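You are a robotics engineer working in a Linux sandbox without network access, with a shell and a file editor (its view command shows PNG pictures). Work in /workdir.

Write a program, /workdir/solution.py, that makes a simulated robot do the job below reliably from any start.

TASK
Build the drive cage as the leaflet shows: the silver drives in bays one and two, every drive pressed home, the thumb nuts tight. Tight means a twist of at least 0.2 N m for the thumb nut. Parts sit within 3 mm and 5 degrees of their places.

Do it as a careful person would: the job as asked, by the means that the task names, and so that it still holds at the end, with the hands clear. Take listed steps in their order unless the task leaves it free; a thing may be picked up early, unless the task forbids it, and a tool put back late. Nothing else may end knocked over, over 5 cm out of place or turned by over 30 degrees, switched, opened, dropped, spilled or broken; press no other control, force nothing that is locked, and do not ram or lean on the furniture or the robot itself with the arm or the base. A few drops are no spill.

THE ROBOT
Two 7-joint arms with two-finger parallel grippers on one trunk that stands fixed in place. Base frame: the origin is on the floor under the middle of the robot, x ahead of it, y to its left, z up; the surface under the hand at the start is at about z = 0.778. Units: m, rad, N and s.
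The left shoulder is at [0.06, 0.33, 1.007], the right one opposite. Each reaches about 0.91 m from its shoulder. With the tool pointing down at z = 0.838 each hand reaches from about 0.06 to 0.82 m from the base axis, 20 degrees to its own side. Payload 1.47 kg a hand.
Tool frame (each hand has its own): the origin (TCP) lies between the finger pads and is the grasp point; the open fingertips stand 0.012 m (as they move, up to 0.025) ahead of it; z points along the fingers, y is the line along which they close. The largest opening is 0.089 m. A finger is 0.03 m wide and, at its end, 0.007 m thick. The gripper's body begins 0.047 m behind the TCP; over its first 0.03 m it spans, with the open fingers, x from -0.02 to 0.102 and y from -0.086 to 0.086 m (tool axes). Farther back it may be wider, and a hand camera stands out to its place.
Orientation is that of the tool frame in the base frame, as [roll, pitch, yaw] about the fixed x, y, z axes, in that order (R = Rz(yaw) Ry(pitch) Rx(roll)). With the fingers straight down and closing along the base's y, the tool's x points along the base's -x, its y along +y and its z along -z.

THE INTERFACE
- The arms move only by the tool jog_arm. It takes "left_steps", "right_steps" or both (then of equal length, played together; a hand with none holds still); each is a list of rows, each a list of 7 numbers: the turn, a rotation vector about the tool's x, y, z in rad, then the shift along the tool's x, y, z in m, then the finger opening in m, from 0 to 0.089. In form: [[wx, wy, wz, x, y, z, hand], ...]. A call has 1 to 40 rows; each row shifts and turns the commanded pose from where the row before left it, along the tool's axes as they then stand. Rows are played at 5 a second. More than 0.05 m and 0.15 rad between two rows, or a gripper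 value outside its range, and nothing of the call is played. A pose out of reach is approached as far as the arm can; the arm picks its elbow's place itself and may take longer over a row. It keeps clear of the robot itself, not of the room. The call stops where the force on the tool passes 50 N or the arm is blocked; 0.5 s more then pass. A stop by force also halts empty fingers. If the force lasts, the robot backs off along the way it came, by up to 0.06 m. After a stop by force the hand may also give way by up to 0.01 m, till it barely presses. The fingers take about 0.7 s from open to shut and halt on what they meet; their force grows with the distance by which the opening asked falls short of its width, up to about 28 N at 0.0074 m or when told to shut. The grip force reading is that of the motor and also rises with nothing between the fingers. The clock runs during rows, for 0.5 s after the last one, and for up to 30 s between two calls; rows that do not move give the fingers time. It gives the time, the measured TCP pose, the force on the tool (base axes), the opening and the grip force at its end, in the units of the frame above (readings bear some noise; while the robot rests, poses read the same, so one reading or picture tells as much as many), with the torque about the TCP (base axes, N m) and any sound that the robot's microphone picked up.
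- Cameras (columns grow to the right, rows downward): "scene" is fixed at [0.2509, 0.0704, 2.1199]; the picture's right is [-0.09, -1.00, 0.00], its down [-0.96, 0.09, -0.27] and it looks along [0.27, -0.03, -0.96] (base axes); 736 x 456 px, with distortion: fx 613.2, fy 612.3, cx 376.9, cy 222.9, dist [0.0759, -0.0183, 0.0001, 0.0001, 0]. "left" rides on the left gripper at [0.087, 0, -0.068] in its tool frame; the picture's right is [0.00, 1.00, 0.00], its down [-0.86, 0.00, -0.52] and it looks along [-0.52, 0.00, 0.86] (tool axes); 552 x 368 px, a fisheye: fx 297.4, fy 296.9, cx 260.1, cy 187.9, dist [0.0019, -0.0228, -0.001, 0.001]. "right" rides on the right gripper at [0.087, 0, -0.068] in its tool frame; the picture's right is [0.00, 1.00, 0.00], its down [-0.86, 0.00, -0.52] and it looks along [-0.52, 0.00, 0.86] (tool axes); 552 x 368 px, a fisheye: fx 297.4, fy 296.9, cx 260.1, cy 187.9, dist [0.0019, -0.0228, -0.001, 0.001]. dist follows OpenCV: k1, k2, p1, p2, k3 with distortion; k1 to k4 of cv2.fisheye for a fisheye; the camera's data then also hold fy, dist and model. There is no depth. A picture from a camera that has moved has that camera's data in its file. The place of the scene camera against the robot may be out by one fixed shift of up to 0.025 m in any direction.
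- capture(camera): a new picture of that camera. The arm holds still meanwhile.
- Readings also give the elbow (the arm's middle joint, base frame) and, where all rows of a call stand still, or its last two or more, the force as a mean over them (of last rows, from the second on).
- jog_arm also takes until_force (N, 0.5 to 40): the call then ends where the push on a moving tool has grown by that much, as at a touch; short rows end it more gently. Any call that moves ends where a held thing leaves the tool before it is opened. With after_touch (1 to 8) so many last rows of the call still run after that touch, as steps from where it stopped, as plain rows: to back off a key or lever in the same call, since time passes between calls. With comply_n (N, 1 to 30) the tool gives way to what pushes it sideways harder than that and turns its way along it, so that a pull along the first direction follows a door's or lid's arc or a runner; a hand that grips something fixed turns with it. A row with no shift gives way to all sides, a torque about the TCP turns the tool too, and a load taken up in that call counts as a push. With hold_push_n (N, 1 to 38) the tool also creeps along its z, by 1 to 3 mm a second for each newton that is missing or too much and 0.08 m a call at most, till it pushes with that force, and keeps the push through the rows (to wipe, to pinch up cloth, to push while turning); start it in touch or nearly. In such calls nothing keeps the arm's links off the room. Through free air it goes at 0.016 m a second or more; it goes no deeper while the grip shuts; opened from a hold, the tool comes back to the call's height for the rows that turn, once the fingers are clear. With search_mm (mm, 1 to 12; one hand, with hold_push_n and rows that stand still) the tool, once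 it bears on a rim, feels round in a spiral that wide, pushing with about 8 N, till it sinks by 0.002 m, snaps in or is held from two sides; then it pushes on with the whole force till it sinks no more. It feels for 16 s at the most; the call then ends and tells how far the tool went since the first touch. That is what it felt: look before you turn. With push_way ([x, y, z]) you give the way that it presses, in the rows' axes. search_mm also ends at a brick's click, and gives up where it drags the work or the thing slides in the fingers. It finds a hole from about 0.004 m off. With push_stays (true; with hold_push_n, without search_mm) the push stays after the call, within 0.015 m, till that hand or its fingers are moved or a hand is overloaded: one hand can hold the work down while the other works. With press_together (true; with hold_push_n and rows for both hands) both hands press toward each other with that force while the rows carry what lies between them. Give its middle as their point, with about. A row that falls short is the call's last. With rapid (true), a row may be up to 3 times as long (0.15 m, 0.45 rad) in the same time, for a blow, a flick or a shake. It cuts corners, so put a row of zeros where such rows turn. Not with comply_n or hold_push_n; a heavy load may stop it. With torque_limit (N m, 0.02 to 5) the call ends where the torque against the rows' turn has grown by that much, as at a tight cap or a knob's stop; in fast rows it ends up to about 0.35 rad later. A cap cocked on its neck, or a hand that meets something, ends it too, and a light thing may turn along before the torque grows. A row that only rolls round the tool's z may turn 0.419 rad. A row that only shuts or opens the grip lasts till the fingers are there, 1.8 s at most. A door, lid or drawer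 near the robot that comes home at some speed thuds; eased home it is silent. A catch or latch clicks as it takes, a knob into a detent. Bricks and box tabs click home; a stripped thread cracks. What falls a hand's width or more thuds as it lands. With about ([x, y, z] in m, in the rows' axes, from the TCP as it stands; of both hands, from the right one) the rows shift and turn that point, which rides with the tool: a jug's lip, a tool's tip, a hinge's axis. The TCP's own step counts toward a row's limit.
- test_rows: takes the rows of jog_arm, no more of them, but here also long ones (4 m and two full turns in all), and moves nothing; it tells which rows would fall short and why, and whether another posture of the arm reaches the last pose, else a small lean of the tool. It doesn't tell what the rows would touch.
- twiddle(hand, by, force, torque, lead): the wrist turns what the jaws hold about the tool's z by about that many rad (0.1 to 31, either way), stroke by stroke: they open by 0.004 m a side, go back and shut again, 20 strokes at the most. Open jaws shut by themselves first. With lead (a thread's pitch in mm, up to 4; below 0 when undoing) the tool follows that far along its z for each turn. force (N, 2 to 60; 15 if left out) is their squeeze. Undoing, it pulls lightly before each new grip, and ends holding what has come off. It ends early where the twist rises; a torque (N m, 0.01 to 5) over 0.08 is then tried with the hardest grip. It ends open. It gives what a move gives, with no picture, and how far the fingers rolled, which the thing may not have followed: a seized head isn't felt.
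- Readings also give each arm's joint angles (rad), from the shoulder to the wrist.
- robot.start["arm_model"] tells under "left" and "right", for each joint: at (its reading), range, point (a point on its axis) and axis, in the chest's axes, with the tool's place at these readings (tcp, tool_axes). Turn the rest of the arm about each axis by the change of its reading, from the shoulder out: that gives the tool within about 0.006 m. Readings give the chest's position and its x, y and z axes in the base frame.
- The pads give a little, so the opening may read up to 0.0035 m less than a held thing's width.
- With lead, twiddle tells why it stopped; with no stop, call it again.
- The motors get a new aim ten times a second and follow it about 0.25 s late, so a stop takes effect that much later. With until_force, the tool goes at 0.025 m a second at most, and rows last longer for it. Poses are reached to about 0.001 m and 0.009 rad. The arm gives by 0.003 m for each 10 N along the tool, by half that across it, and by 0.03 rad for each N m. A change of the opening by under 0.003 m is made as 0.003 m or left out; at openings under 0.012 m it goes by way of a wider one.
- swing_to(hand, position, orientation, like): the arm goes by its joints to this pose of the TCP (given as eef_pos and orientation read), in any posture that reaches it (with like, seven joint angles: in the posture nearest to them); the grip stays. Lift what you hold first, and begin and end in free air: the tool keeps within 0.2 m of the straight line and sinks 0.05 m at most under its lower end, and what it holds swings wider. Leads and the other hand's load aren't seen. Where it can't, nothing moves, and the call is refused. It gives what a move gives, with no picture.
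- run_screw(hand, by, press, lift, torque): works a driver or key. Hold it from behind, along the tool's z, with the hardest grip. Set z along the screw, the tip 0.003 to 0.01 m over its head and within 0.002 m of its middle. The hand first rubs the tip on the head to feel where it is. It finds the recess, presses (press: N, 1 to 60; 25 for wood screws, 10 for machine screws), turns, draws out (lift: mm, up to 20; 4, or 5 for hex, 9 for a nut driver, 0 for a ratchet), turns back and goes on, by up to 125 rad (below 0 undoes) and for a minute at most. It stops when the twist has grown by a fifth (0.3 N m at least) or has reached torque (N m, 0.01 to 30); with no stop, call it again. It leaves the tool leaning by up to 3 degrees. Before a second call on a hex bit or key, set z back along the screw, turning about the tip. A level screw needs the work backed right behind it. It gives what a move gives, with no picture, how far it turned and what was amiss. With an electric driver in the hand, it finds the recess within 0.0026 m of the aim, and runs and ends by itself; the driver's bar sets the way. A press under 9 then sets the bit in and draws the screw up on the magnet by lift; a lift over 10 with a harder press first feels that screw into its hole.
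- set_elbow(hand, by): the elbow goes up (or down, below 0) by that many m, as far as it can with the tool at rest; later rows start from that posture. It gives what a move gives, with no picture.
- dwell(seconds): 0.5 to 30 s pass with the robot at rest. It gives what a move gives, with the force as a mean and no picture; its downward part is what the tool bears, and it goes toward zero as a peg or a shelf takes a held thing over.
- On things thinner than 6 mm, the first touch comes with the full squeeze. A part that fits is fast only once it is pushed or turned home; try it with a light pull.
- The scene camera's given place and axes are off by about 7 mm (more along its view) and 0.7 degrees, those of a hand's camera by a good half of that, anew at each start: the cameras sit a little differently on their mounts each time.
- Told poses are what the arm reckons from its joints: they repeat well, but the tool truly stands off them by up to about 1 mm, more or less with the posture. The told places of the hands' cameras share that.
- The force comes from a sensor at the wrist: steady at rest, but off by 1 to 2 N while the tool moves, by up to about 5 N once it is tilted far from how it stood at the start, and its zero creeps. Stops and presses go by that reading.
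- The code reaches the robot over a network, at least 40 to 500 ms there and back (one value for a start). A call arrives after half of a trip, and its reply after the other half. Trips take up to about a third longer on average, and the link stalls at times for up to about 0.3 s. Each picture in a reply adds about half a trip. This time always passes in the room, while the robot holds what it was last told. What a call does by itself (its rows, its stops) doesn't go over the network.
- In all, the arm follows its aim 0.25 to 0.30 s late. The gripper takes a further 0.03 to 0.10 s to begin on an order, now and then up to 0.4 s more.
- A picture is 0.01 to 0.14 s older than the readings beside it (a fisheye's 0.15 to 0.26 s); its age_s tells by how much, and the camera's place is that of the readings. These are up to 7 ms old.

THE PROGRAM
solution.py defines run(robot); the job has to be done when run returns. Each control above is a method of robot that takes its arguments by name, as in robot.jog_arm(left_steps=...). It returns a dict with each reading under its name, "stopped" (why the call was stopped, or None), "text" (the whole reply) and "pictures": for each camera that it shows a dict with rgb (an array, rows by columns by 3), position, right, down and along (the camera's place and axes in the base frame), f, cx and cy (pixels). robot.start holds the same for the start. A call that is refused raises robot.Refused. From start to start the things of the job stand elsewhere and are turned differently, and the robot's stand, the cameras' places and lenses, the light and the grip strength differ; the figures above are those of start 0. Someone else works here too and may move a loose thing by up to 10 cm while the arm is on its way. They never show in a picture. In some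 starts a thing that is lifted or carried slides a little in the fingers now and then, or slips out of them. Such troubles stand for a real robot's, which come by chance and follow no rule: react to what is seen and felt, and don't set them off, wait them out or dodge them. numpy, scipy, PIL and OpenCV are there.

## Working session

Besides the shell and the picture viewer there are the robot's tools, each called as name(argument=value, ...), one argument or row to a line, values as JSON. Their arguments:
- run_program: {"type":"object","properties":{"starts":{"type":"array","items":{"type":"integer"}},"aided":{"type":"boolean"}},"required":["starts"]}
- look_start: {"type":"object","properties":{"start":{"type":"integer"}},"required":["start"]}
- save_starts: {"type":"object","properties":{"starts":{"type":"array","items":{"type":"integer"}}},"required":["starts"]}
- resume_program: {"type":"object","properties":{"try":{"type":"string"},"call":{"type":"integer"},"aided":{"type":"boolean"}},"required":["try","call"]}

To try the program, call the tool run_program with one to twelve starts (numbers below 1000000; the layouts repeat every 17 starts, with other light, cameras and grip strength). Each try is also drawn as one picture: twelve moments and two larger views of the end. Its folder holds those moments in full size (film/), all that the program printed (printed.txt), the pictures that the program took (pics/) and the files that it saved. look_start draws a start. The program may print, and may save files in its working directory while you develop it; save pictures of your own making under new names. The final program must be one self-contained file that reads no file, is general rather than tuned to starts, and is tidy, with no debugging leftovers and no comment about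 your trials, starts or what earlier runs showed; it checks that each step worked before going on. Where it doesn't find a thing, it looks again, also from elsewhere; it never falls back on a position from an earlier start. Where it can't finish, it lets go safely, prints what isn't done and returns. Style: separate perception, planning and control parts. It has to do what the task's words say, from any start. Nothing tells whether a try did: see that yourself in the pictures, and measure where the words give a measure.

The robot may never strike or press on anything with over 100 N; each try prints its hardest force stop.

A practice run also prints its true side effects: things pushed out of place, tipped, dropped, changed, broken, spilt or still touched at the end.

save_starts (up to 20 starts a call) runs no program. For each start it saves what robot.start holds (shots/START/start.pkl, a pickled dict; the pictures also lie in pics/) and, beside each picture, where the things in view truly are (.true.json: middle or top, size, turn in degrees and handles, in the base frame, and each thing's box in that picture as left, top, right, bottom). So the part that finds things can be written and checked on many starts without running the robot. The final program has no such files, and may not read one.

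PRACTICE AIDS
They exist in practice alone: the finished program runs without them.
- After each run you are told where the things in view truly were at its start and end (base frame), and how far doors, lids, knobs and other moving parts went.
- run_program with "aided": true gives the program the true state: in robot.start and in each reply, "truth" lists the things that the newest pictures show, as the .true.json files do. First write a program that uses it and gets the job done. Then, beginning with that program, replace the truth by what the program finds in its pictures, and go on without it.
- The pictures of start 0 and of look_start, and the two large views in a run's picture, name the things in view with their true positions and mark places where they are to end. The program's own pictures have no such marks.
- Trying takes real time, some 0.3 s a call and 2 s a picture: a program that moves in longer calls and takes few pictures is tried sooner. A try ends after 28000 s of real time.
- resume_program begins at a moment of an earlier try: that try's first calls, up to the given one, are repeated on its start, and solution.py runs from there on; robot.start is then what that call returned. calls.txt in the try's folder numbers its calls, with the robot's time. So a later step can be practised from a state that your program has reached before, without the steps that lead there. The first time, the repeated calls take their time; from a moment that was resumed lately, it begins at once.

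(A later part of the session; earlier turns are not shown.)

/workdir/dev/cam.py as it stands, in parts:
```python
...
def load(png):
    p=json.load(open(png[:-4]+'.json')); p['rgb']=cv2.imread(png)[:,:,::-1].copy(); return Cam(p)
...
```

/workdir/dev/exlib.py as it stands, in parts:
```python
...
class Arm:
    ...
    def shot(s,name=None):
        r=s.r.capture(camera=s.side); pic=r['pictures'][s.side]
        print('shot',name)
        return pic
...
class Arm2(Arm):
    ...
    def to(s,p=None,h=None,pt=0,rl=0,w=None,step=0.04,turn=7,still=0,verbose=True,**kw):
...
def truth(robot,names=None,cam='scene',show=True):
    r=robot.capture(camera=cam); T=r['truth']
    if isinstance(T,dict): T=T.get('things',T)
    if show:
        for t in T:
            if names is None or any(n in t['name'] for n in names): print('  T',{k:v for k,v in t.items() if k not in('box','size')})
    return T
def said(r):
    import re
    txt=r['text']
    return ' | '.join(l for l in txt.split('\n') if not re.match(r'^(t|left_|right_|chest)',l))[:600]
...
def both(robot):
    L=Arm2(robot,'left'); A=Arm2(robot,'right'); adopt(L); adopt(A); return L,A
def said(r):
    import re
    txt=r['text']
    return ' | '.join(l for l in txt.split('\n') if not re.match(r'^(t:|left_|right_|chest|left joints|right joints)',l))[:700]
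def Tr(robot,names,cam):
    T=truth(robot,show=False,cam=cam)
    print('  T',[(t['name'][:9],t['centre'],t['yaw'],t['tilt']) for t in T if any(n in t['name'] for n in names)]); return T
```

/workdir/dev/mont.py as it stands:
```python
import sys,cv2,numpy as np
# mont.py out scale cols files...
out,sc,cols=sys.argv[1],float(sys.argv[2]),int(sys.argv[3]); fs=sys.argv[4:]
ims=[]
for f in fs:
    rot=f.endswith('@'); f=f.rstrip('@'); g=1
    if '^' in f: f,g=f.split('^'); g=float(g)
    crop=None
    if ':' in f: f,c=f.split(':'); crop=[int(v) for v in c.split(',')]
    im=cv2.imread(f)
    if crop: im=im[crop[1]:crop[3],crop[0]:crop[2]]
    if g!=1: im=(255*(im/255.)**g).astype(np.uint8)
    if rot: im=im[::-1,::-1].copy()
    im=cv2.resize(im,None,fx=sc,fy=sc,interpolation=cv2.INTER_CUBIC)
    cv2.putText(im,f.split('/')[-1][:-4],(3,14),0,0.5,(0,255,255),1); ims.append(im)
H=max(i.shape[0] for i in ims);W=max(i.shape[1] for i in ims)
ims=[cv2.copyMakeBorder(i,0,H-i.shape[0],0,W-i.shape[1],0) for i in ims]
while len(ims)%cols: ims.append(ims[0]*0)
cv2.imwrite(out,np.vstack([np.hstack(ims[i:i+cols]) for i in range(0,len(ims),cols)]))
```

View /workdir/pics/m.png

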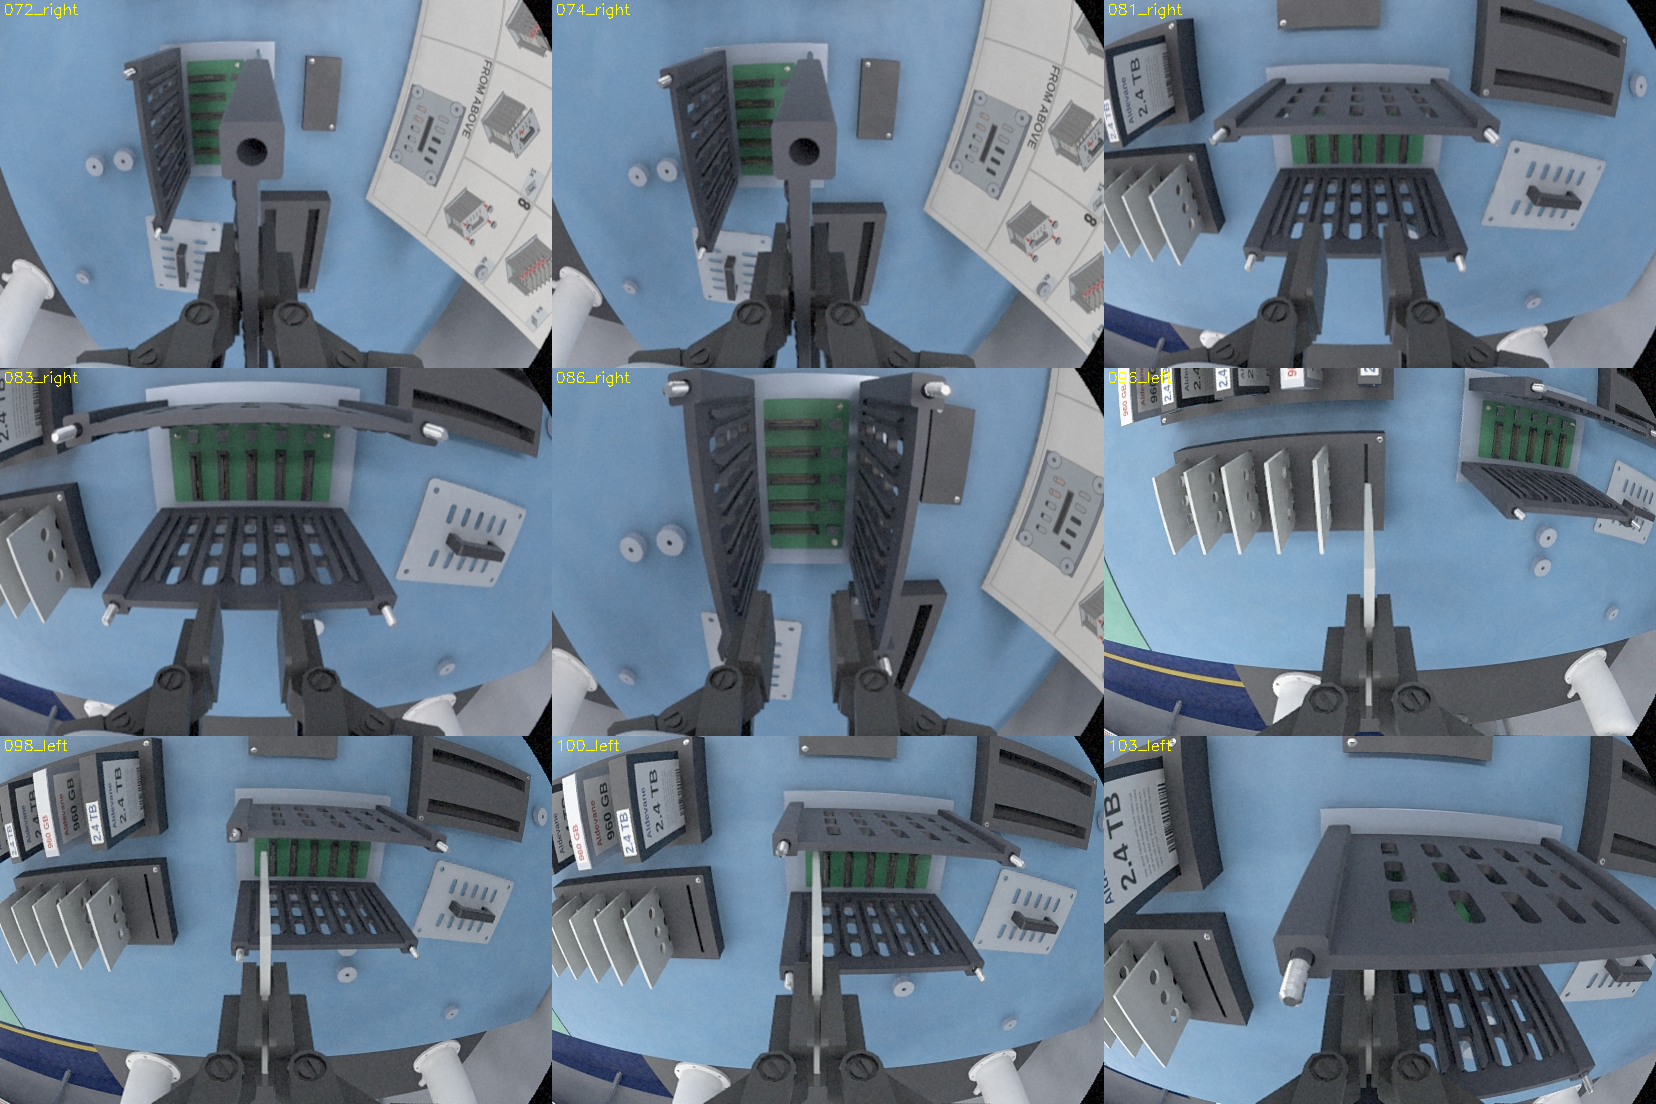

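```bash
cd /workdir
python3 - <<'EOF'
import json,pickle,numpy as np
for s in range(17):
    T=[]
    for c in('scene','left','right'): T+=json.load(open(f'/workdir/shots/{s}/pics/000_{c}.true.json'))['things']
    def g(n): return sorted({(t['centre'][0],t['centre'][1],t['yaw']) for t in T if n in t['name']})
    print(s,'floor',g('floor'),'bp',g('backp'),'wall',g('wall')[-1:],'drv',g('drive')[:1],'cov',g('cover'),'nut',g('nut'))
EOF
cat >> dev/exlib.py <<'EOF'
def mv(a,p=None,h=None,pt=0,**kw):
    a.cp=a.p.copy(); return a.to(p,a.h[0] if h is None else h,pt,**kw)
def dz(a,d,**kw):
    return a.to(a.cp+[0,0,d],*a.h,**kw)
EOF
cat dev/exlib.py > solution.py; cat >> solution.py <<'EOF'
def run(robot):
    L,A=both(robot); L.w=0; q=dict(verbose=False)
    for i in range(3): dz(L,-0.002,still=2)
    dz(L,0.006); Tr(robot,['divider'],'left')
    dz(L,0,w=0.012,still=1,**q); dz(L,0.12,**q)
    for i,(ey,ex) in enumerate([(0,0),(0.0015,0),(-0.003,0),(0,0.0015),(0,-0.0025)]):
        y=0.241+0.036*i
        mv(L,[0.49,y,1.0],0,w=0.016,**q); mv(L,[0.49,y,0.87],0,**q); dz(L,0,w=0,**q); dz(L,0.13,**q)
        mv(L,[0.547+ex,0.038+0.03-0.02*i+ey,1.0],0,**q); mv(L,[0.547+ex,0.038+0.03-0.02*i+ey,0.99],0)
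        r=dz(L,-0.115,step=0.01,until_force=8)
        T=truth(robot,show=False,cam='left'); print([(t['centre'],t['yaw'],t['tilt']) for t in T if 'floor' in t['name'] or 'divider' in t['name'] and t['centre'][1]<0.15])
        dz(L,0,w=0.012,still=1,**q); dz(L,1.0-L.p[2],**q)
    mv(L,[0.507,0.038,0.98],0,still=3); Tr(robot,['divider','floor'],'left')
EOF
```

```text
0 floor [(0.62, 0.027, 172.0)] bp [(0.755, 0.01, -90.0)] wall [(0.756, -0.195, 90.0)] drv [(0.715, 0.153, -90.0)] cov [(0.597, -0.173, -89.0)] nut []
1 floor [(0.381, -0.001, -98.0)] bp [(0.657, 0.013, -91.0)] wall [(0.656, -0.195, 90.0)] drv [(0.615, 0.153, -90.0)] cov [(0.405, -0.255, -157.0)] nut []
2 floor [(0.547, 0.038, -90.0)] bp [(0.662, 0.052, -87.0)] wall [(0.656, -0.145, 90.0)] drv [(0.615, 0.203, -90.0)] cov [(0.481, -0.18, -97.0)] nut []
3 floor [(0.612, -0.056, 91.0)] bp [(0.755, -0.04, -90.0)] wall [(0.756, -0.245, 90.0)] drv [(0.715, 0.103, -90.0)] cov [(0.627, -0.441, -149.0)] nut []
4 floor [(0.506, 0.078, 6.0)] bp [(0.66, 0.049, -79.0)] wall [(0.656, -0.145, 90.0)] drv [(0.615, 0.203, -90.0)] cov [(0.504, -0.192, -81.0)] nut []
5 floor [(0.446, 0.1, 171.0)] bp [(0.712, 0.097, -95.0)] wall [(0.706, -0.095, 90.0)] drv [(0.665, 0.253, -90.0)] cov [(0.472, -0.083, -98.0)] nut []
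6 floor [(0.39, 0.059, 96.0)] bp [(0.655, 0.06, -90.0)] wall [(0.656, -0.145, 90.0)] drv [(0.615, 0.203, -90.0)] cov [(0.426, -0.133, -2.0)] nut []
7 floor [(0.469, 0.056, 4.0)] bp [(0.652, 0.024, -85.0)] wall [(0.656, -0.195, 90.0)] drv [(0.615, 0.153, -90.0)] cov [(0.353, -0.216, 133.0)] nut []
8 floor [(0.488, 0.025, -71.0)] bp [(0.655, 0.003, -92.0)] wall [(0.656, -0.195, 90.0)] drv [(0.615, 0.153, -90.0)] cov [(0.346, -0.16, 8.0)] nut []
9 floor [(0.523, 0.045, 170.0)] bp [(0.662, 0.045, -88.0)] wall [(0.656, -0.145, 90.0)] drv [(0.615, 0.203, -90.0)] cov [(0.438, -0.196, 78.0)] nut []
10 floor [(0.518, 0.011, 14.0)] bp [(0.705, 0.01, -90.0)] wall [(0.706, -0.195, 90.0)] drv [(0.665, 0.153, -90.0)] cov [(0.531, -0.244, -86.0)] nut []
11 floor [(0.394, -0.065, 177.0)] bp [(0.656, -0.028, -74.0)] wall [(0.656, -0.245, 90.0)] drv [(0.615, 0.103, -90.0)] cov [(0.447, -0.269, 10.0)] nut []
12 floor [(0.481, -0.031, 91.0)] bp [(0.705, -0.04, -90.0)] wall [(0.706, -0.245, 90.0)] drv [(0.665, 0.103, -90.0)] cov [(0.473, -0.281, 137.0)] nut []
13 floor [(0.375, -0.051, -60.0)] bp [(0.657, 0.013, -100.0)] wall [(0.656, -0.195, 90.0)] drv [(0.615, 0.153, -90.0)] cov [(0.538, -0.474, -73.0)] nut []
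14 floor [(0.543, 0.028, 108.0)] bp [(0.7, 0.0, -100.0)] wall [(0.706, -0.195, 90.0)] drv [(0.665, 0.153, -90.0)] cov [(0.419, -0.189, 126.0)] nut []
15 floor [(0.537, 0.009, 44.0)] bp [(0.699, 0.002, -93.0)] wall [(0.706, -0.195, 90.0)] drv [(0.665, 0.153, -90.0)] cov [(0.554, -0.186, -88.0)] nut []
16 floor [(0.507, 0.015, -46.0)] bp [(0.754, 0.006, -82.0)] wall [(0.756, -0.195, 90.0)] drv [(0.715, 0.153, -90.0)] cov [(0.573, -0.213, -97.0)] nut []
```

resume_program(
  try="010_start2",
  call=81,
  aided=true,
)

```text
start 2: the program ran to its end; ended at 198 s after 59 calls; force stops 0; side effects: none; picture: runs/011_start2/film.png
truly, at the start (base frame, m): cage floor middle [0.547, 0.038, 0.843], turned -90.0 degrees; backplane middle [0.662, 0.052, 0.793], turned -87.0 degrees; grooved wall middle [0.604, -0.145, 0.837], turned -90.0 degrees; grooved wall middle [0.656, -0.145, 0.837], turned 90.0 degrees; divider middle [0.49, 0.385, 0.822], turned -90.0 degrees; divider middle [0.49, 0.349, 0.822], turned -90.0 degrees; divider middle [0.49, 0.313, 0.822], turned -90.0 degrees; divider middle [0.49, 0.277, 0.822], turned -90.0 degrees; divider middle [0.49, 0.241, 0.822], turned -90.0 degrees; divider middle [0.49, 0.205, 0.822], turned -90.0 degrees; cage cover middle [0.481, -0.18, 0.792], turned -97.0 degrees; flash drive middle [0.615, 0.249, 0.832], turned -90.0 degrees; flash drive middle [0.615, 0.387, 0.832], turned -90.0 degrees; disk drive middle [0.615, 0.203, 0.832], turned -90.0 degrees; disk drive middle [0.615, 0.295, 0.832], turned -90.0 degrees; disk drive middle [0.615, 0.341, 0.832], turned -90.0 degrees
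truly, at the end (base frame, m): cage floor middle [0.547, 0.038, 0.843], turned -90.0 degrees; backplane middle [0.547, 0.038, 0.793], turned -90.0 degrees; grooved wall middle [0.505, 0.039, 0.839], turned -90.0 degrees; grooved wall middle [0.59, 0.037, 0.839], turned 90.0 degrees; divider middle [0.554, -0.006, 0.902], turned -88.0 degrees; divider middle [0.546, 0.005, 0.89], turned -91.0 degrees; divider middle [0.547, -0.006, 0.891], turned -91.0 degrees; divider middle [0.548, 0.048, 0.838], turned -91.0 degrees; divider middle [0.547, 0.068, 0.838], turned -91.0 degrees; divider middle [0.547, 0.088, 0.838], turned -91.0 degrees; cage cover middle [0.481, -0.18, 0.792], turned -97.0 degrees; flash drive middle [0.615, 0.249, 0.832], turned -90.0 degrees; flash drive middle [0.615, 0.387, 0.832], turned -90.0 degrees; disk drive middle [0.615, 0.203, 0.832], turned -90.0 degrees; disk drive middle [0.615, 0.295, 0.832], turned -90.0 degrees; disk drive middle [0.615, 0.341, 0.832], turned -90.0 degrees
7 -0.4] [ 3.6  2.  -0. ] w 0.0029 g 23.7 F [-0.1 -0.1  0. ] T [ 0.02 -0.01  0.  ] None 163.0 0.9 q3 0.227
left to [0.547 0.025 0.875] [0. 0. 0.] err [ 0.7  0.7 89. ] [ 3.6 -1.   3. ] w 0.0029 g 23.4 F [0.4 0.1 0. ] T [ 0.02 -0.01  0.04] stopped in row 4 (left hand): the force on the tool changed by as much as was asked; the commanded pose now lies on the row's line, as far along as the tool got 165.2 3.2 q3 0.223
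[([0.547, 0.038, 0.843], -90.0, 0), ([0.548, 0.026, 0.916], -90.0, 1), ([0.548, 0.048, 0.838], -91.0, 0), ([0.547, 0.068, 0.838], -91.0, 1), ([0.547, 0.088, 0.838], -91.0, 0)]
left to [0.5485 0.008  0.99  ] [0. 0. 0.] err [0.  1.  0.3] [-5.6  0.  -2. ] w 0.0029 g 23.9 F [-0.2 -0.2  0.3] T [ 0.03 -0.03  0.  ] None 177.6 0.6 q3 0.25
left to [0.5485 0.008  0.875 ] [0. 0. 0.] err [ -0.6   0.2 101.3] [-3.6  2.  -2. ] w 0.0029 g 24.2 F [-0.1 -0.2  0.5] T [0.07 0.02 0.  ] stopped in row 3 (left hand): the force on the tool changed by as much as was asked; the commanded pose now lies on the row's line, as far along as the tool got 179.2 3.2 q3 0.248
[([0.547, 0.038, 0.843], -90.0, 0), ([0.548, 0.008, 0.928], -90.0, 0), ([0.547, -0.006, 0.891], -90.0, 72), ([0.548, 0.048, 0.838], -91.0, 0), ([0.547, 0.068, 0.838], -91.0, 1), ([0.547, 0.088, 0.838], -91.0, 0)]
left to [ 0.5445 -0.012   0.99  ] [0. 0. 0.] err [ 0.1 -1.2  0.6] [ 0.4 -2.   0. ] w 0.0029 g 23.9 F [-0.3 -0.1  0. ] T [ 0.01 -0.04 -0.01] None 193.2 1.4 q3 0.271
left to [ 0.5445 -0.012   0.875 ] [0. 0. 0.] err [ -0.2  -1.  110.9] [1.6 0.  0. ] w 0.0029 g 23.9 F [-0.2 -0.4  0.3] T [ 0.05 -0.03  0.  ] stopped in row 2 (left hand): the force on the tool changed by as much as was asked; the commanded pose now lies on the row's line, as far along as the tool got 194.5 1.8 q3 0.271
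[([0.547, 0.038, 0.843], -90.0, 0), ([0.545, -0.013, 0.938], -90.0, 0), ([0.547, 0.005, 0.89], -91.0, 73), ([0.547, -0.006, 0.891], -91.0, 73), ([0.548, 0.048, 0.838], -91.0, 0), ([0.547, 0.068, 0.838], -91.0, 1), ([0.547, 0.088, 0.838], -91.0, 0)]
left to [0.507 0.038 0.98 ] [0. 0. 0.] err [0.4 0.4 0.2] [ 0.4 -2.   0. ] w 0.0121 g 0.1 F [-0.3 -0.4  0.5] T [ 0.05 -0.05 -0.01] None 198.0 1.0 q3 0.265
  T [('cage floo', [0.547, 0.038, 0.843], -90.0, 0), ('divider', [0.554, -0.006, 0.902], -88.0, 73), ('divider', [0.546, 0.005, 0.89], -91.0, 73), ('divider', [0.547, -0.006, 0.891], -91.0, 73), ('divider', [0.548, 0.048, 0.838], -91.0, 0), ('divider', [0.547, 0.068, 0.838], -91.0, 1), ('divider', [0.547, 0.088, 0.838], -91.0, 0)]
```

```bash
cd /workdir; d=$(ls -d runs/* | tail -1); echo $d; cut -c1-200 $d/printed.txt | head -14; tail -1 $d/calls.txt; ls $d/pics | grep png | tr '\n' ' '
```

```text
runs/011_start2
left to [0.5471 0.0877 0.8763] [-0.1146 -0.     -0.0233] err [ 0.3 -0.2  2. ] [-0.  0. -0.] w 0.0029 g 23.8 F [-1.1  0.   3.6] T [ 0.08 -0.01  0.01] None 112.7 1.9 q3 0.119
left to [0.5471 0.0877 0.8743] [-0.1146 -0.     -0.0233] err [ 0.3 -0.2  4. ] [-1.2  0.  -0. ] w 0.0029 g 24.1 F [-1.1 -0.1  6.3] T [0.09 0.06 0.01] None 113.9 1.6 q3 0.12
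left to [0.5471 0.0877 0.8723] [-0.1146 -0.     -0.0233] err [ 0.5 -0.3  5.9] [-1.2  0.  -0. ] w 0.0029 g 23.7 F [-2.6  0.7  9.5] T [0.11 0.12 0.  ] None 115.1 1.4 q3 0.12
left to [0.5471 0.0877 0.8783] [-0.1146 -0.     -0.0233] err [-0.4  0.4  0. ] [-0.  0. -0.] w 0.0029 g 24.0 F [-0.1 -0.6  0.5] T [ 0.06 -0.04  0.  ] None 115.9 1.2 q3 0.12
  T [('divider', [0.49, 0.385, 0.822], -90.0, 0), ('divider', [0.49, 0.349, 0.822], -90.0, 0), ('divider', [0.49, 0.313, 0.822], -90.0, 0), ('divider', [0.49, 0.277, 0.822], -90.0, 0), ('divider', [0.
left to [0.547 0.068 0.99 ] [0. 0. 0.] err [-0.6  0.3  0.6] [-0.6  2.  -2. ] w 0.0029 g 23.5 F [ 0.1 -0.7  0.3] T [0.1  0.02 0.  ] None 127.1 1.2 q3 0.162
left to [0.547 0.068 0.875] [0. 0. 0.] err [ 0.5  0.1 11. ] [-0.6  2.  -2. ] w 0.0029 g 23.5 F [ 0.  -0.1  1.2] T [0.02 0.04 0.  ] stopped in row 12 (left hand): the force on the tool changed by as mu
[([0.547, 0.038, 0.843], -90.0, 0), ([0.547, 0.068, 0.838], -90.0, 0), ([0.547, 0.088, 0.838], -90.0, 0)]
left to [0.547  0.0495 0.99  ] [0. 0. 0.] err [0.4 0.4 0.6] [ 1.6 -4.   7. ] w 0.0029 g 23.3 F [-0.2 -0.3  0.1] T [ 0.04 -0.03  0.  ] None 145.5 0.8 q3 0.194
left to [0.547  0.0495 0.875 ] [0. 0. 0.] err [ 1.1 -0.5 10.7] [-1.6 -3.   2. ] w 0.0032 g 23.6 F [-0.3 -1.6  1.4] T [ 0.05  0.   -0.05] stopped in row 12 (left hand): the force on the tool changed by
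[([0.547, 0.038, 0.843], -90.0, 0), ([0.547, 0.049, 0.838], -90.0, 0), ([0.547, 0.069, 0.838], -90.0, 0), ([0.547, 0.088, 0.838], -90.0, 0)]
left to [0.547 0.025 0.99 ] [0. 0. 0.] err [-0.1  0.7 -0.4] [ 3.6  2.  -0. ] w 0.0029 g 23.7 F [-0.1 -0.1  0. ] T [ 0.02 -0.01  0.  ] None 163.0 0.9 q3 0.227
left to [0.547 0.025 0.875] [0. 0. 0.] err [ 0.7  0.7 89. ] [ 3.6 -1.   3. ] w 0.0029 g 23.4 F [0.4 0.1 0. ] T [ 0.02 -0.01  0.04] stopped in row 4 (left hand): the force on the tool changed by as muc
[([0.547, 0.038, 0.843], -90.0, 0), ([0.548, 0.026, 0.916], -90.0, 1), ([0.548, 0.048, 0.838], -91.0, 0), ([0.547, 0.068, 0.838], -91.0, 1), ([0.547, 0.088, 0.838], -91.0, 0)]
140 198.0 s capture
105_left.png 110_left.png 122_left.png 135_left.png 146_left.png 158_left.png 169_left.png 174_left.png 
```

```bash
cd /workdir; sed -n '100,112p' runs/011_start2/calls.txt | tr '\n' ';'; cat dev/exlib.py > solution.py; cat >> solution.py <<'EOF'
def run(robot):
    L,A=both(robot); L.w=0.012; q=dict(verbose=False)
    def tr(n,cam='left'):
        T=truth(robot,show=False,cam=cam); print([(t['centre'],t['yaw'],t['tilt']) for t in T if 'floor' in t['name'] or n in t['name'] and t['centre'][1]<0.15])
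    for i in (2,3,4):
        y=0.241+0.036*i
        mv(L,[0.49,y,1.0],0,w=0.016,**q); mv(L,[0.49,y,0.87],0,**q); dz(L,0,w=0,**q); dz(L,0.13,**q)
        mv(L,[0.547,0.038+0.03-0.02*i,1.0],0,**q); mv(L,[0.547,0.038+0.03-0.02*i,0.99],0,**q)
        r=dz(L,-0.115,step=0.01,until_force=8); tr('divider')
        if L.p[2]>0.89: return
        dz(L,0,w=0.012,still=1,**q); dz(L,1.0-L.p[2],**q)
    mv(L,[0.507,0.038,0.98],0,still=3,**q); L.shot()
    mv(L,[0.615,0.249,1.0],0,w=0.03,still=3,**q); L.shot(); mv(L,[0.615,0.249,0.892],0,**q); dz(L,0,w=0); dz(L,0.13,still=3); L.shot()
    mv(L,[0.547,0.078,1.022],0,**q); mv(L,[0.547,0.078,1.012],0,still=3); tr('drive')
    r=dz(L,-0.115,step=0.01,until_force=8); tr('drive')
EOF
```

```text
100 140.2 s jog_arm;101 141.3 s jog_arm;102 142.8 s jog_arm;103 144.7 s jog_arm;104 145.5 s jog_arm;105 150.8 s jog_arm;106 150.8 s capture;107 152.1 s jog_arm;108 153.4 s jog_arm;109 155.4 s jog_arm;110 156.8 s jog_arm;111 157.8 s jog_arm;112 159.2 s jog_arm;
```

resume_program(
  try="011_start2",
  call=108,
  aided=true,
)

```text
start 2: the program ran to its end; ended at 225 s after 43 calls; force stops 0; side effects: dc drive1 is still touched; picture: runs/012_start2/film.png
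truly, at the start (base frame, m): cage floor middle [0.547, 0.038, 0.843], turned -90.0 degrees; backplane middle [0.662, 0.052, 0.793], turned -87.0 degrees; grooved wall middle [0.604, -0.145, 0.837], turned -90.0 degrees; grooved wall middle [0.656, -0.145, 0.837], turned 90.0 degrees; divider middle [0.49, 0.385, 0.822], turned -90.0 degrees; divider middle [0.49, 0.349, 0.822], turned -90.0 degrees; divider middle [0.49, 0.313, 0.822], turned -90.0 degrees; divider middle [0.49, 0.277, 0.822], turned -90.0 degrees; divider middle [0.49, 0.241, 0.822], turned -90.0 degrees; divider middle [0.49, 0.205, 0.822], turned -90.0 degrees; cage cover middle [0.481, -0.18, 0.792], turned -97.0 degrees; flash drive middle [0.615, 0.249, 0.832], turned -90.0 degrees; flash drive middle [0.615, 0.387, 0.832], turned -90.0 degrees; disk drive middle [0.615, 0.203, 0.832], turned -90.0 degrees; disk drive middle [0.615, 0.295, 0.832], turned -90.0 degrees; disk drive middle [0.615, 0.341, 0.832], turned -90.0 degrees
truly, at the end (base frame, m): cage floor middle [0.547, 0.038, 0.843], turned -90.0 degrees; backplane middle [0.547, 0.038, 0.793], turned -90.0 degrees; grooved wall middle [0.505, 0.039, 0.839], turned -90.0 degrees; grooved wall middle [0.59, 0.038, 0.839], turned 90.0 degrees; divider middle [0.546, -0.011, 0.838], turned -90.0 degrees; divider middle [0.546, 0.008, 0.838], turned -91.0 degrees; divider middle [0.49, 0.273, 0.803], turned 87.0 degrees; divider middle [0.548, 0.049, 0.838], turned -90.0 degrees; divider middle [0.547, 0.069, 0.838], turned -90.0 degrees; divider middle [0.548, 0.089, 0.838], turned -90.0 degrees; cage cover middle [0.481, -0.18, 0.792], turned -97.0 degrees; flash drive middle [0.547, 0.078, 0.844], turned -90.0 degrees; flash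 drive middle [0.615, 0.387, 0.832], turned -90.0 degrees; disk drive middle [0.615, 0.203, 0.832], turned -90.0 degrees; disk drive middle [0.615, 0.295, 0.832], turned -90.0 degrees; disk drive middle [0.615, 0.341, 0.832], turned -90.0 degrees
left to [0.547 0.028 0.875] [0. 0. 0.] err [ 0.3  0.3 -0.6] [ 1.6  2.  -0. ] w 0.0 g 21.5 F [-0.3 -0.2  0.1] T [ 0.03 -0.04  0.  ] None 168.7 3.0 q3 0.209
[([0.547, 0.038, 0.843], -90.0, 0), ([0.548, 0.049, 0.838], -90.0, 0), ([0.546, 0.068, 0.838], -90.0, 0), ([0.547, 0.089, 0.838], -90.0, 0)]
left to [0.547 0.008 0.875] [0. 0. 0.] err [ 0.5  0.3 10.7] [-1.6  0.   0. ] w 0.0029 g 24.1 F [-0.2 -0.4  0.6] T [ 0.07 -0.01 -0.01] stopped in row 12 (left hand): the force on the tool changed by as much as was asked; the commanded pose now lies on the row's line, as far along as the tool got 187.1 6.4 q3 0.23
[([0.547, 0.038, 0.843], -90.0, 0), ([0.548, 0.008, 0.838], -90.0, 0), ([0.548, 0.048, 0.838], -90.0, 0), ([0.547, 0.068, 0.838], -90.0, 0), ([0.548, 0.089, 0.838], -90.0, 0)]
left to [ 0.547 -0.012  0.875] [0. 0. 0.] err [-0.2  0.1 11. ] [ 1.6  3.  -0. ] w 0.0029 g 23.8 F [ 0.  -0.2  1.1] T [ 0.03 -0.01 -0.01] stopped in row 12 (left hand): the force on the tool changed by as much as was asked; the commanded pose now lies on the row's line, as far along as the tool got 204.9 7.7 q3 0.244
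[([0.547, 0.038, 0.843], -90.0, 0), ([0.546, -0.012, 0.838], -90.0, 0), ([0.547, 0.008, 0.838], -90.0, 0), ([0.548, 0.048, 0.838], -90.0, 0), ([0.547, 0.068, 0.838], -90.0, 0), ([0.548, 0.088, 0.838], -90.0, 0)]
shot None
shot None
left to [0.615 0.249 0.892] [0. 0. 0.] err [ 0.1 -0.4  0.3] [ 1.6 -2.   0. ] w 0.0148 g 27.0 F [0.4 0.1 0.7] T [ 0.05 -0.02  0.  ] None 213.7 0.8 q3 0.075
left to [0.615 0.249 1.022] [0. 0. 0.] err [-0.5  0.2 -0.2] [-0.6  0.   0. ] w 0.0148 g 27.3 F [-0.1 -0.2 -1.1] T [0.03 0.   0.  ] None 215.7 1.7 q3 0.077
shot None
left to [0.547 0.078 1.012] [0. 0. 0.] err [0.  0.2 0.2] [-0.6  0.   0. ] w 0.0148 g 26.8 F [-0.2 -0.5 -1.1] T [ 0.07 -0.02  0.  ] None 219.6 1.0 q3 0.199
[([0.547, 0.038, 0.843], -90.0, 0), ([0.547, 0.078, 0.952], -90.0, 0)]
left to [0.547 0.078 0.897] [0. 0. 0.] err [0.6 0.2 7.4] [-0.6 -2.  -0. ] w 0.0148 g 26.9 F [-0.1 -0.1  0.2] T [-0.01 -0.03  0.  ] stopped in row 12 (left hand): the force on the tool changed by as much as was asked; the commanded pose now lies on the row's line, as far along as the tool got 224.9 5.3 q3 0.19
[([0.547, 0.038, 0.843], -90.0, 0), ([0.547, 0.078, 0.844], -90.0, 0)]
```

```bash
cd /workdir; ls runs/012_start2/film runs/012_start2/pics | tr '\n' ' '; sed -n '108,120p' runs/012_start2/calls.txt | tr '\n' ';'; head -c 1500 runs/012_start2/printed.txt | cut -c1-250
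```

```text
runs/012_start2/film: 00_111s.png 01_119s.png 02_126s.png 03_141s.png 04_151s.png 05_160s.png 06_169s.png 07_179s.png 08_188s.png 09_211s.png 10_225s.png 11_225s.png  runs/012_start2/pics: 149_left.json 149_left.png 160_left.json 160_left.png 172_left.json 172_left.png 176_left.json 176_left.png 179_left.json 179_left.png 183_left.json 183_left.png 186_left.json 186_left.png 189_left.json 189_left.png 108 153.4 s jog_arm;109 155.4 s jog_arm;110 157.0 s jog_arm;111 158.2 s jog_arm;112 159.7 s jog_arm;113 162.7 s jog_arm;114 163.5 s jog_arm;115 168.7 s jog_arm;116 168.7 s capture;117 170.0 s jog_arm;118 172.2 s jog_arm;119 174.7 s jog_arm;120 176.3 s jog_arm;left to [0.547 0.028 0.875] [0. 0. 0.] err [ 0.3  0.3 -0.6] [ 1.6  2.  -0. ] w 0.0 g 21.5 F [-0.3 -0.2  0.1] T [ 0.03 -0.04  0.  ] None 168.7 3.0 q3 0.209
[([0.547, 0.038, 0.843], -90.0, 0), ([0.548, 0.049, 0.838], -90.0, 0), ([0.546, 0.068, 0.838], -90.0, 0), ([0.547, 0.089, 0.838], -90.0, 0)]
left to [0.547 0.008 0.875] [0. 0. 0.] err [ 0.5  0.3 10.7] [-1.6  0.   0. ] w 0.0029 g 24.1 F [-0.2 -0.4  0.6] T [ 0.07 -0.01 -0.01] stopped in row 12 (left hand): the force on the tool changed by as much as was asked; the commanded pose now lies on
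[([0.547, 0.038, 0.843], -90.0, 0), ([0.548, 0.008, 0.838], -90.0, 0), ([0.548, 0.048, 0.838], -90.0, 0), ([0.547, 0.068, 0.838], -90.0, 0), ([0.548, 0.089, 0.838], -90.0, 0)]
left to [ 0.547 -0.012  0.875] [0. 0. 0.] err [-0.2  0.1 11. ] [ 1.6  3.  -0. ] w 0.0029 g 23.8 F [ 0.  -0.2  1.1] T [ 0.03 -0.01 -0.01] stopped in row 12 (left hand): the force on the tool changed by as much as was asked; the commanded pose now lies
[([0.547, 0.038, 0.843], -90.0, 0), ([0.546, -0.012, 0.838], -90.0, 0), ([0.547, 0.008, 0.838], -90.0, 0), ([0.548, 0.048, 0.838], -90.0, 0), ([0.547, 0.068, 0.838], -90.0, 0), ([0.548, 0.088, 0.838], -90.0, 0)]
shot None
shot None
left to [0.615 0.249 0.892] [0. 0. 0.] err [ 0.1 -0.4  0.3] [ 1.6 -2.   0. ] w 0.0148 g 27.0 F [0.4 0.1 0.7] T [ 0.05 -0.02  0.  ] None 213.7 0.8 q3 0.075
left to [
```

```bash
cd /workdir; python3 dev/mont.py pics/m.png 1 2 runs/012_start2/film/05_160s.png runs/012_start2/film/06_169s.png runs/012_start2/pics/{149,176,179,186}_left.png^0.7
```

```text
(no output)
```

View /workdir/pics/m.png

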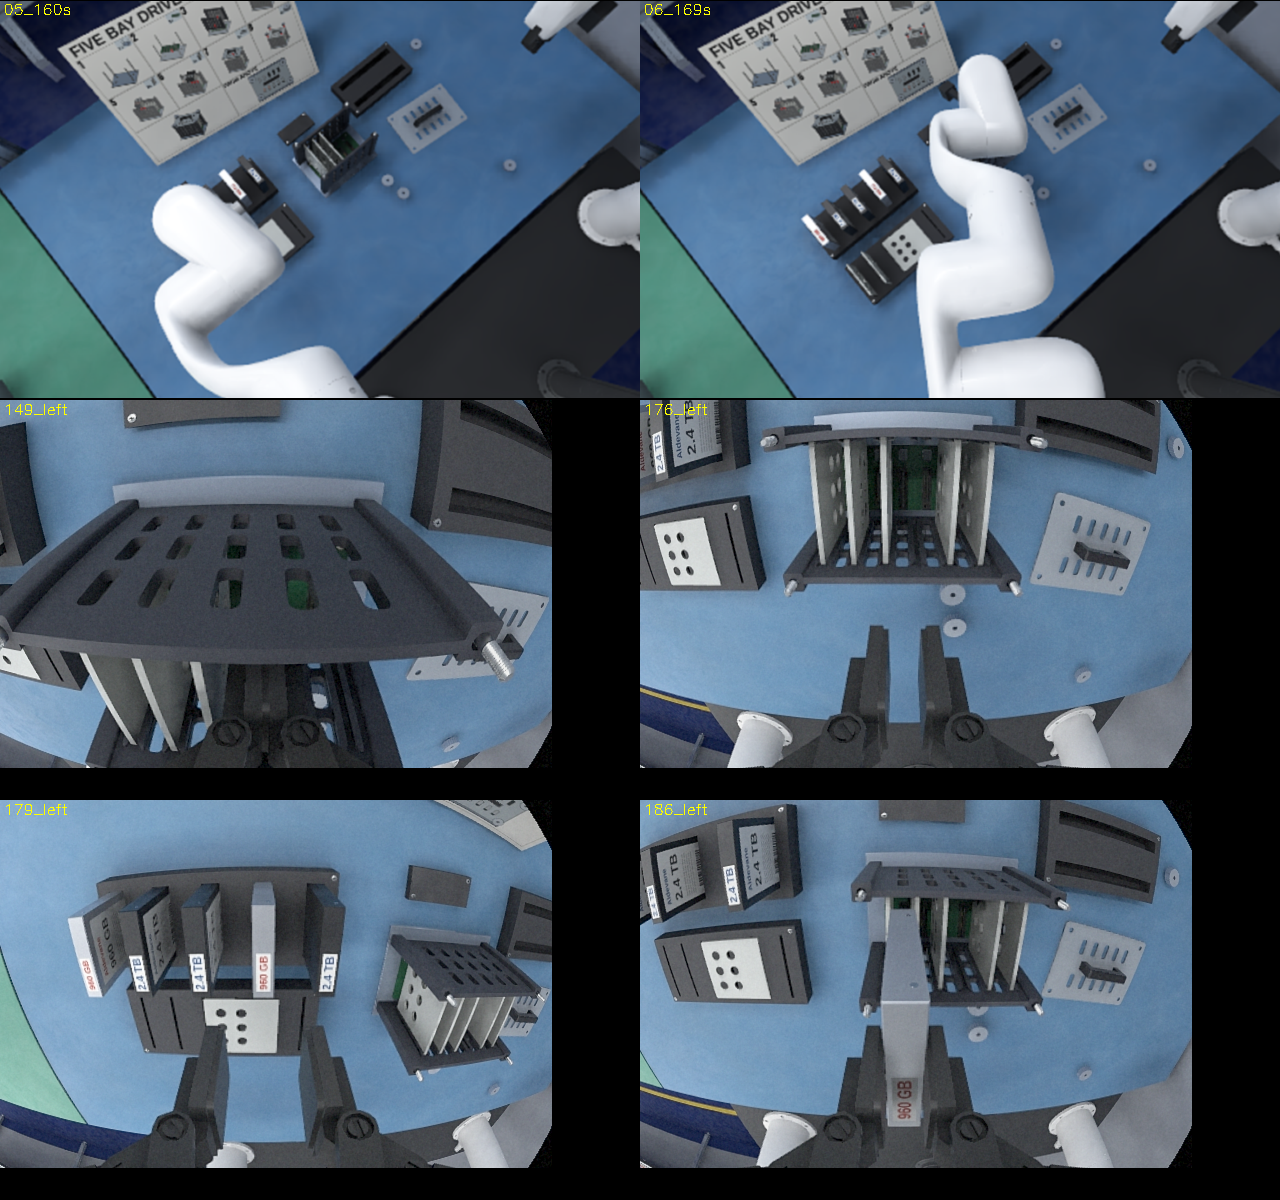

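```bash
cd /workdir; tail -1 runs/012_start2/calls.txt; cat dev/exlib.py > solution.py; cat >> solution.py <<'EOF'
def run(robot):
    L,A=both(robot); L.w=0.0; q=dict(verbose=False)
    def tr(n,cam='left'):
        T=truth(robot,show=False,cam=cam); print([(t['centre'],t['yaw'],t['tilt']) for t in T if 'floor' in t['name'] or n in t['name'] and t['centre'][1]<0.15])
    dz(L,0,w=0.024,**q); dz(L,0.03,**q); dz(L,0,w=0,**q); tr('drive')
    r=dz(L,-0.03,step=0.003,until_force=3,**q); print(L.p)
    for i in range(9):
        r=dz(L,-0.002,still=2,**q); print(L.cp[2],L.p[2],r.get('left_mean force'),said(r))
    tr('drive')
    dz(L,0.1,**q)
    mv(L,[0.615,0.387,1.02],0,w=0.03,**q); mv(L,[0.615,0.387,0.890],0,**q); dz(L,0,w=0,**q); dz(L,0.13)
    mv(L,[0.547,0.058,1.022],0,**q); mv(L,[0.547,0.058,1.012],0,still=3,**q); tr('drive')
    r=dz(L,-0.115,step=0.01,until_force=8); tr('drive')
    dz(L,0,w=0.024,**q); dz(L,0.03,**q); dz(L,0,w=0,**q)
    r=dz(L,-0.03,step=0.003,until_force=3,**q); print(L.p)
    r=dz(L,0,still=10,hold_push_n=30); print(said(r)); tr('drive')
    dz(L,0.1,**q); mv(L,[0.507,0.038,0.98],0,still=3,**q); L.shot()
    mv(L,[0.4,0.35,1.08],0,**q)
EOF
```

```text
151 225.0 s capture
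```

resume_program(
  try="012_start2",
  call=151,
  aided=true,
)

```text
start 2: the program ran to its end; ended at 274 s after 35 calls; force stops 0; side effects: none; picture: runs/013_start2/film.png
truly, at the start (base frame, m): cage floor middle [0.547, 0.038, 0.843], turned -90.0 degrees; backplane middle [0.662, 0.052, 0.793], turned -87.0 degrees; grooved wall middle [0.604, -0.145, 0.837], turned -90.0 degrees; grooved wall middle [0.656, -0.145, 0.837], turned 90.0 degrees; divider middle [0.49, 0.385, 0.822], turned -90.0 degrees; divider middle [0.49, 0.349, 0.822], turned -90.0 degrees; divider middle [0.49, 0.313, 0.822], turned -90.0 degrees; divider middle [0.49, 0.277, 0.822], turned -90.0 degrees; divider middle [0.49, 0.241, 0.822], turned -90.0 degrees; divider middle [0.49, 0.205, 0.822], turned -90.0 degrees; cage cover middle [0.481, -0.18, 0.792], turned -97.0 degrees; flash drive middle [0.615, 0.249, 0.832], turned -90.0 degrees; flash drive middle [0.615, 0.387, 0.832], turned -90.0 degrees; disk drive middle [0.615, 0.203, 0.832], turned -90.0 degrees; disk drive middle [0.615, 0.295, 0.832], turned -90.0 degrees; disk drive middle [0.615, 0.341, 0.832], turned -90.0 degrees
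truly, at the end (base frame, m): cage floor middle [0.547, 0.038, 0.843], turned -90.0 degrees; backplane middle [0.548, 0.038, 0.793], turned -90.0 degrees; grooved wall middle [0.505, 0.039, 0.839], turned -90.0 degrees; grooved wall middle [0.59, 0.038, 0.839], turned 90.0 degrees; divider middle [0.548, -0.012, 0.838], turned -90.0 degrees; divider middle [0.548, 0.009, 0.838], turned -90.0 degrees; divider middle [0.548, 0.028, 0.838], turned -90.0 degrees; divider middle [0.547, 0.048, 0.838], turned -90.0 degrees; divider middle [0.547, 0.068, 0.838], turned -90.0 degrees; divider middle [0.548, 0.088, 0.838], turned -90.0 degrees; cage cover middle [0.481, -0.18, 0.792], turned -97.0 degrees; flash drive middle [0.548, 0.078, 0.843], turned -90.0 degrees; flash drive middle [0.548, 0.058, 0.843], turned -91.0 degrees; disk drive middle [0.615, 0.203, 0.832], turned -90.0 degrees; disk drive middle [0.615, 0.295, 0.832], turned -90.0 degrees; disk drive middle [0.615, 0.341, 0.832], turned -90.0 degrees
[([0.547, 0.038, 0.843], -90.0, 0), ([0.548, 0.078, 0.844], -90.0, 0)]
[0.5479 0.0774 0.9185]
0.9165 0.9184 [0.07, -0.48, 3.25] 
0.9145 0.9183 [-0.44, -0.48, 6.19] 
0.9125 0.9183 [-1.01, -0.41, 9.16] 
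0.9105 0.9185 [-1.76, -0.3, 12.2] 
0.9085 0.9184 [-2.31, -0.48, 14.96] 
0.9065 0.9172 [-4.03, 1.6, 16.57] heard: snap
0.9045 0.9172 [-6.29, 3.1, 20.68] 
0.9025 0.9172 [-7.71, 3.97, 23.86] 
0.9005 0.9172 [-9.11, 4.78, 27.01] 
[([0.547, 0.038, 0.843], -90.0, 0), ([0.548, 0.077, 0.843], -90.0, 0)]
left to [0.615 0.387 1.02 ] [0. 0. 0.] err [-0.3  0.2  0.4] [-0.6 -0.   2. ] w 0.0148 g 26.8 F [-0.3  0.  -0.7] T [-0.01 -0.05 -0.01] None 250.8 1.4 q3 -0.031
[([0.547, 0.038, 0.843], -90.0, 0), ([0.548, 0.078, 0.843], -90.0, 0), ([0.547, 0.057, 0.954], -90.0, 0)]
left to [0.547 0.058 0.897] [0. 0. 0.] err [-0.3 -0.8 13.5] [ 3.6 -3.  -2. ] w 0.0148 g 26.9 F [-1.  -1.2  0.9] T [ 0.02 -0.01  0.  ] stopped in row 12 (left hand): the force on the tool changed by as much as was asked; the commanded pose now lies on the row's line, as far along as the tool got 259.8 6.1 q3 0.199
[([0.547, 0.038, 0.843], -90.0, 0), ([0.548, 0.079, 0.843], -90.0, 1), ([0.547, 0.057, 0.852], -90.0, 0)]
[0.5471 0.0579 0.9187]
left to [0.5471 0.0579 0.9187] [0. 0. 0.] err [ 0.8 -1.4 -1.6] [-5.6  0.   0. ] w 0.0 g 21.0 F [-8.7  4.8 30.1] T [ 0.2   0.55 -0.02] None 268.4 6.0 q3 0.201
heard: snap
[([0.547, 0.038, 0.843], -90.0, 0), ([0.548, 0.078, 0.843], -90.0, 0), ([0.548, 0.058, 0.843], -91.0, 1)]
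shot None
```

```bash
cd /workdir; tail -1 runs/013_start2/calls.txt; cat dev/exlib.py > solution.py; cat >> solution.py <<'EOF'
def run(robot):
    L,A=both(robot); A.w=0.03; q=dict(verbose=False)
    def tr(n,cam='right'):
        T=truth(robot,show=False,cam=cam); print([(t['centre'],t['yaw'],t['tilt'],t['size']) for t in T if n in t['name']]); return [t for t in T if n in t['name']]
    mv(A,[0.481,-0.18,0.90],83,w=0.035,still=3,**q); A.shot(); mv(A,[0.481,-0.18,0.809],83,**q); dz(A,0,w=0); dz(A,0.15,still=3); tr('cover')
    mv(A,[0.5475,0.038,0.96],90,**q); mv(A,[0.5475,0.038,0.948],90,still=3); tr('cover')
    r=dz(A,-0.04,step=0.005,until_force=6); tr('cover')
    dz(A,0,w=0.035,**q); dz(A,0.05,still=3,**q); tr('cover')
    mv(A,[0.388,-0.019,0.98],0,**q); mv(A,[0.368,-0.019,0.85],0,w=0.05,still=3,**q); n=tr('nut')
    mv(A,[0.33,-0.019,0.82],0,still=3,**q); tr('nut')
    mv(A,[0.388,-0.019,0.83],0,still=3,**q); tr('nut')
    dz(A,-0.04,step=0.005,until_force=3); dz(A,0.006,still=3,**q); tr('nut')
    dz(A,0,w=0); dz(A,0.16,still=3); tr('nut')
EOF
```

```text
186 273.8 s jog_arm
```

resume_program(
  try="013_start2",
  call=186,
  aided=true,
)

```text
start 2: the program ran to its end; ended at 306 s after 27 calls; force stops 0; side effects: none; picture: runs/014_start2/film.png
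truly, at the start (base frame, m): cage floor middle [0.547, 0.038, 0.843], turned -90.0 degrees; backplane middle [0.662, 0.052, 0.793], turned -87.0 degrees; grooved wall middle [0.604, -0.145, 0.837], turned -90.0 degrees; grooved wall middle [0.656, -0.145, 0.837], turned 90.0 degrees; divider middle [0.49, 0.385, 0.822], turned -90.0 degrees; divider middle [0.49, 0.349, 0.822], turned -90.0 degrees; divider middle [0.49, 0.313, 0.822], turned -90.0 degrees; divider middle [0.49, 0.277, 0.822], turned -90.0 degrees; divider middle [0.49, 0.241, 0.822], turned -90.0 degrees; divider middle [0.49, 0.205, 0.822], turned -90.0 degrees; cage cover middle [0.481, -0.18, 0.792], turned -97.0 degrees; flash drive middle [0.615, 0.249, 0.832], turned -90.0 degrees; flash drive middle [0.615, 0.387, 0.832], turned -90.0 degrees; disk drive middle [0.615, 0.203, 0.832], turned -90.0 degrees; disk drive middle [0.615, 0.295, 0.832], turned -90.0 degrees; disk drive middle [0.615, 0.341, 0.832], turned -90.0 degrees
truly, at the end (base frame, m): cage floor middle [0.547, 0.038, 0.843], turned -90.0 degrees; backplane middle [0.548, 0.038, 0.793], turned -90.0 degrees; grooved wall middle [0.505, 0.039, 0.839], turned -90.0 degrees; grooved wall middle [0.59, 0.038, 0.839], turned 90.0 degrees; divider middle [0.548, -0.012, 0.838], turned -90.0 degrees; divider middle [0.548, 0.009, 0.838], turned -90.0 degrees; divider middle [0.548, 0.028, 0.838], turned -90.0 degrees; divider middle [0.547, 0.048, 0.838], turned -90.0 degrees; divider middle [0.547, 0.068, 0.838], turned -90.0 degrees; divider middle [0.548, 0.088, 0.838], turned -90.0 degrees; cage cover middle [0.548, 0.038, 0.91], turned -90.0 degrees; flash drive middle [0.548, 0.078, 0.843], turned -90.0 degrees;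 flash drive middle [0.548, 0.058, 0.843], turned -91.0 degrees; disk drive middle [0.615, 0.203, 0.832], turned -90.0 degrees; disk drive middle [0.615, 0.295, 0.832], turned -90.0 degrees; disk drive middle [0.615, 0.341, 0.832], turned -90.0 degrees
shot None
right to [ 0.481 -0.18   0.809] [83.  0.  0.] err [ 0.3 -0.1 -0.4] [ 2.4  3.3 -1.6] w 0.0115 g 27.0 F [0.5 0.2 0.1] T [0.05 0.08 0.  ] None 279.9 1.0 q3 -0.07
right to [ 0.481 -0.18   0.959] [83.  0.  0.] err [ 0.3 -0.8 -0.5] [ 2.4  3.3 -1.6] w 0.0115 g 27.0 F [-0.1  0.  -1.1] T [-0.02 -0.01  0.  ] None 281.9 1.5 q3 -0.061
[([0.481, -0.181, 0.943], -97.0, 0, [0.152, 0.104, 0.029])]
right to [0.5475 0.038  0.948 ] [90.  0.  0.] err [0.7 0.2 0.5] [ 1.  -3.6  3.2] w 0.0115 g 27.4 F [-0.2  0.3 -1. ] T [-0.05 -0.04  0.  ] None 285.5 1.6 q3 0.042
[([0.548, 0.038, 0.932], -90.0, 0, [0.152, 0.104, 0.029])]
right to [0.5475 0.038  0.908 ] [90.  0.  0.] err [ 0.5  0.9 17.7] [-2.  -5.6  2.2] w 0.0115 g 26.8 F [0.  0.5 0.1] T [-0.13 -0.03  0.01] stopped in row 7 (right hand): the force on the tool changed by as much as was asked; the commanded pose now lies on the row's line, as far along as the tool got 287.6 2.6 q3 0.045
[([0.548, 0.038, 0.91], -90.0, 1, [0.152, 0.104, 0.029])]
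[([0.548, 0.038, 0.91], -90.0, 1, [0.152, 0.104, 0.029])]
[]
[]
[]
right to [ 0.388 -0.019  0.79 ] [0. 0. 0.] err [ 0.2  0.2 25.8] [4.6 0.  0. ] w 0.05 g 0.0 F [0.6 0.4 0.1] T [-0.08  0.07  0.  ] stopped in row 5 (right hand): the force on the tool changed by as much as was asked; the commanded pose now lies on the row's line, as far along as the tool got 300.9 1.3 q3 0.033
[]
right to [ 0.3882 -0.0188  0.8218] [0. 0. 0.] err [ 0.   0.  -0.8] [-1.6  9.   0. ] w 0.0 g 22.4 F [ 0.4  0.3 -0.3] T [-0.06  0.06  0.  ] None 303.6 0.7 q3 0.033
right to [ 0.3882 -0.0188  0.9818] [0. 0. 0.] err [ 0.9  0.  -0.5] [-1.6  9.   0. ] w 0.0 g 22.0 F [-0.1  0.5 -0.1] T [-0.09 -0.02  0.  ] None 305.6 1.2 q3 0.047
[]
```

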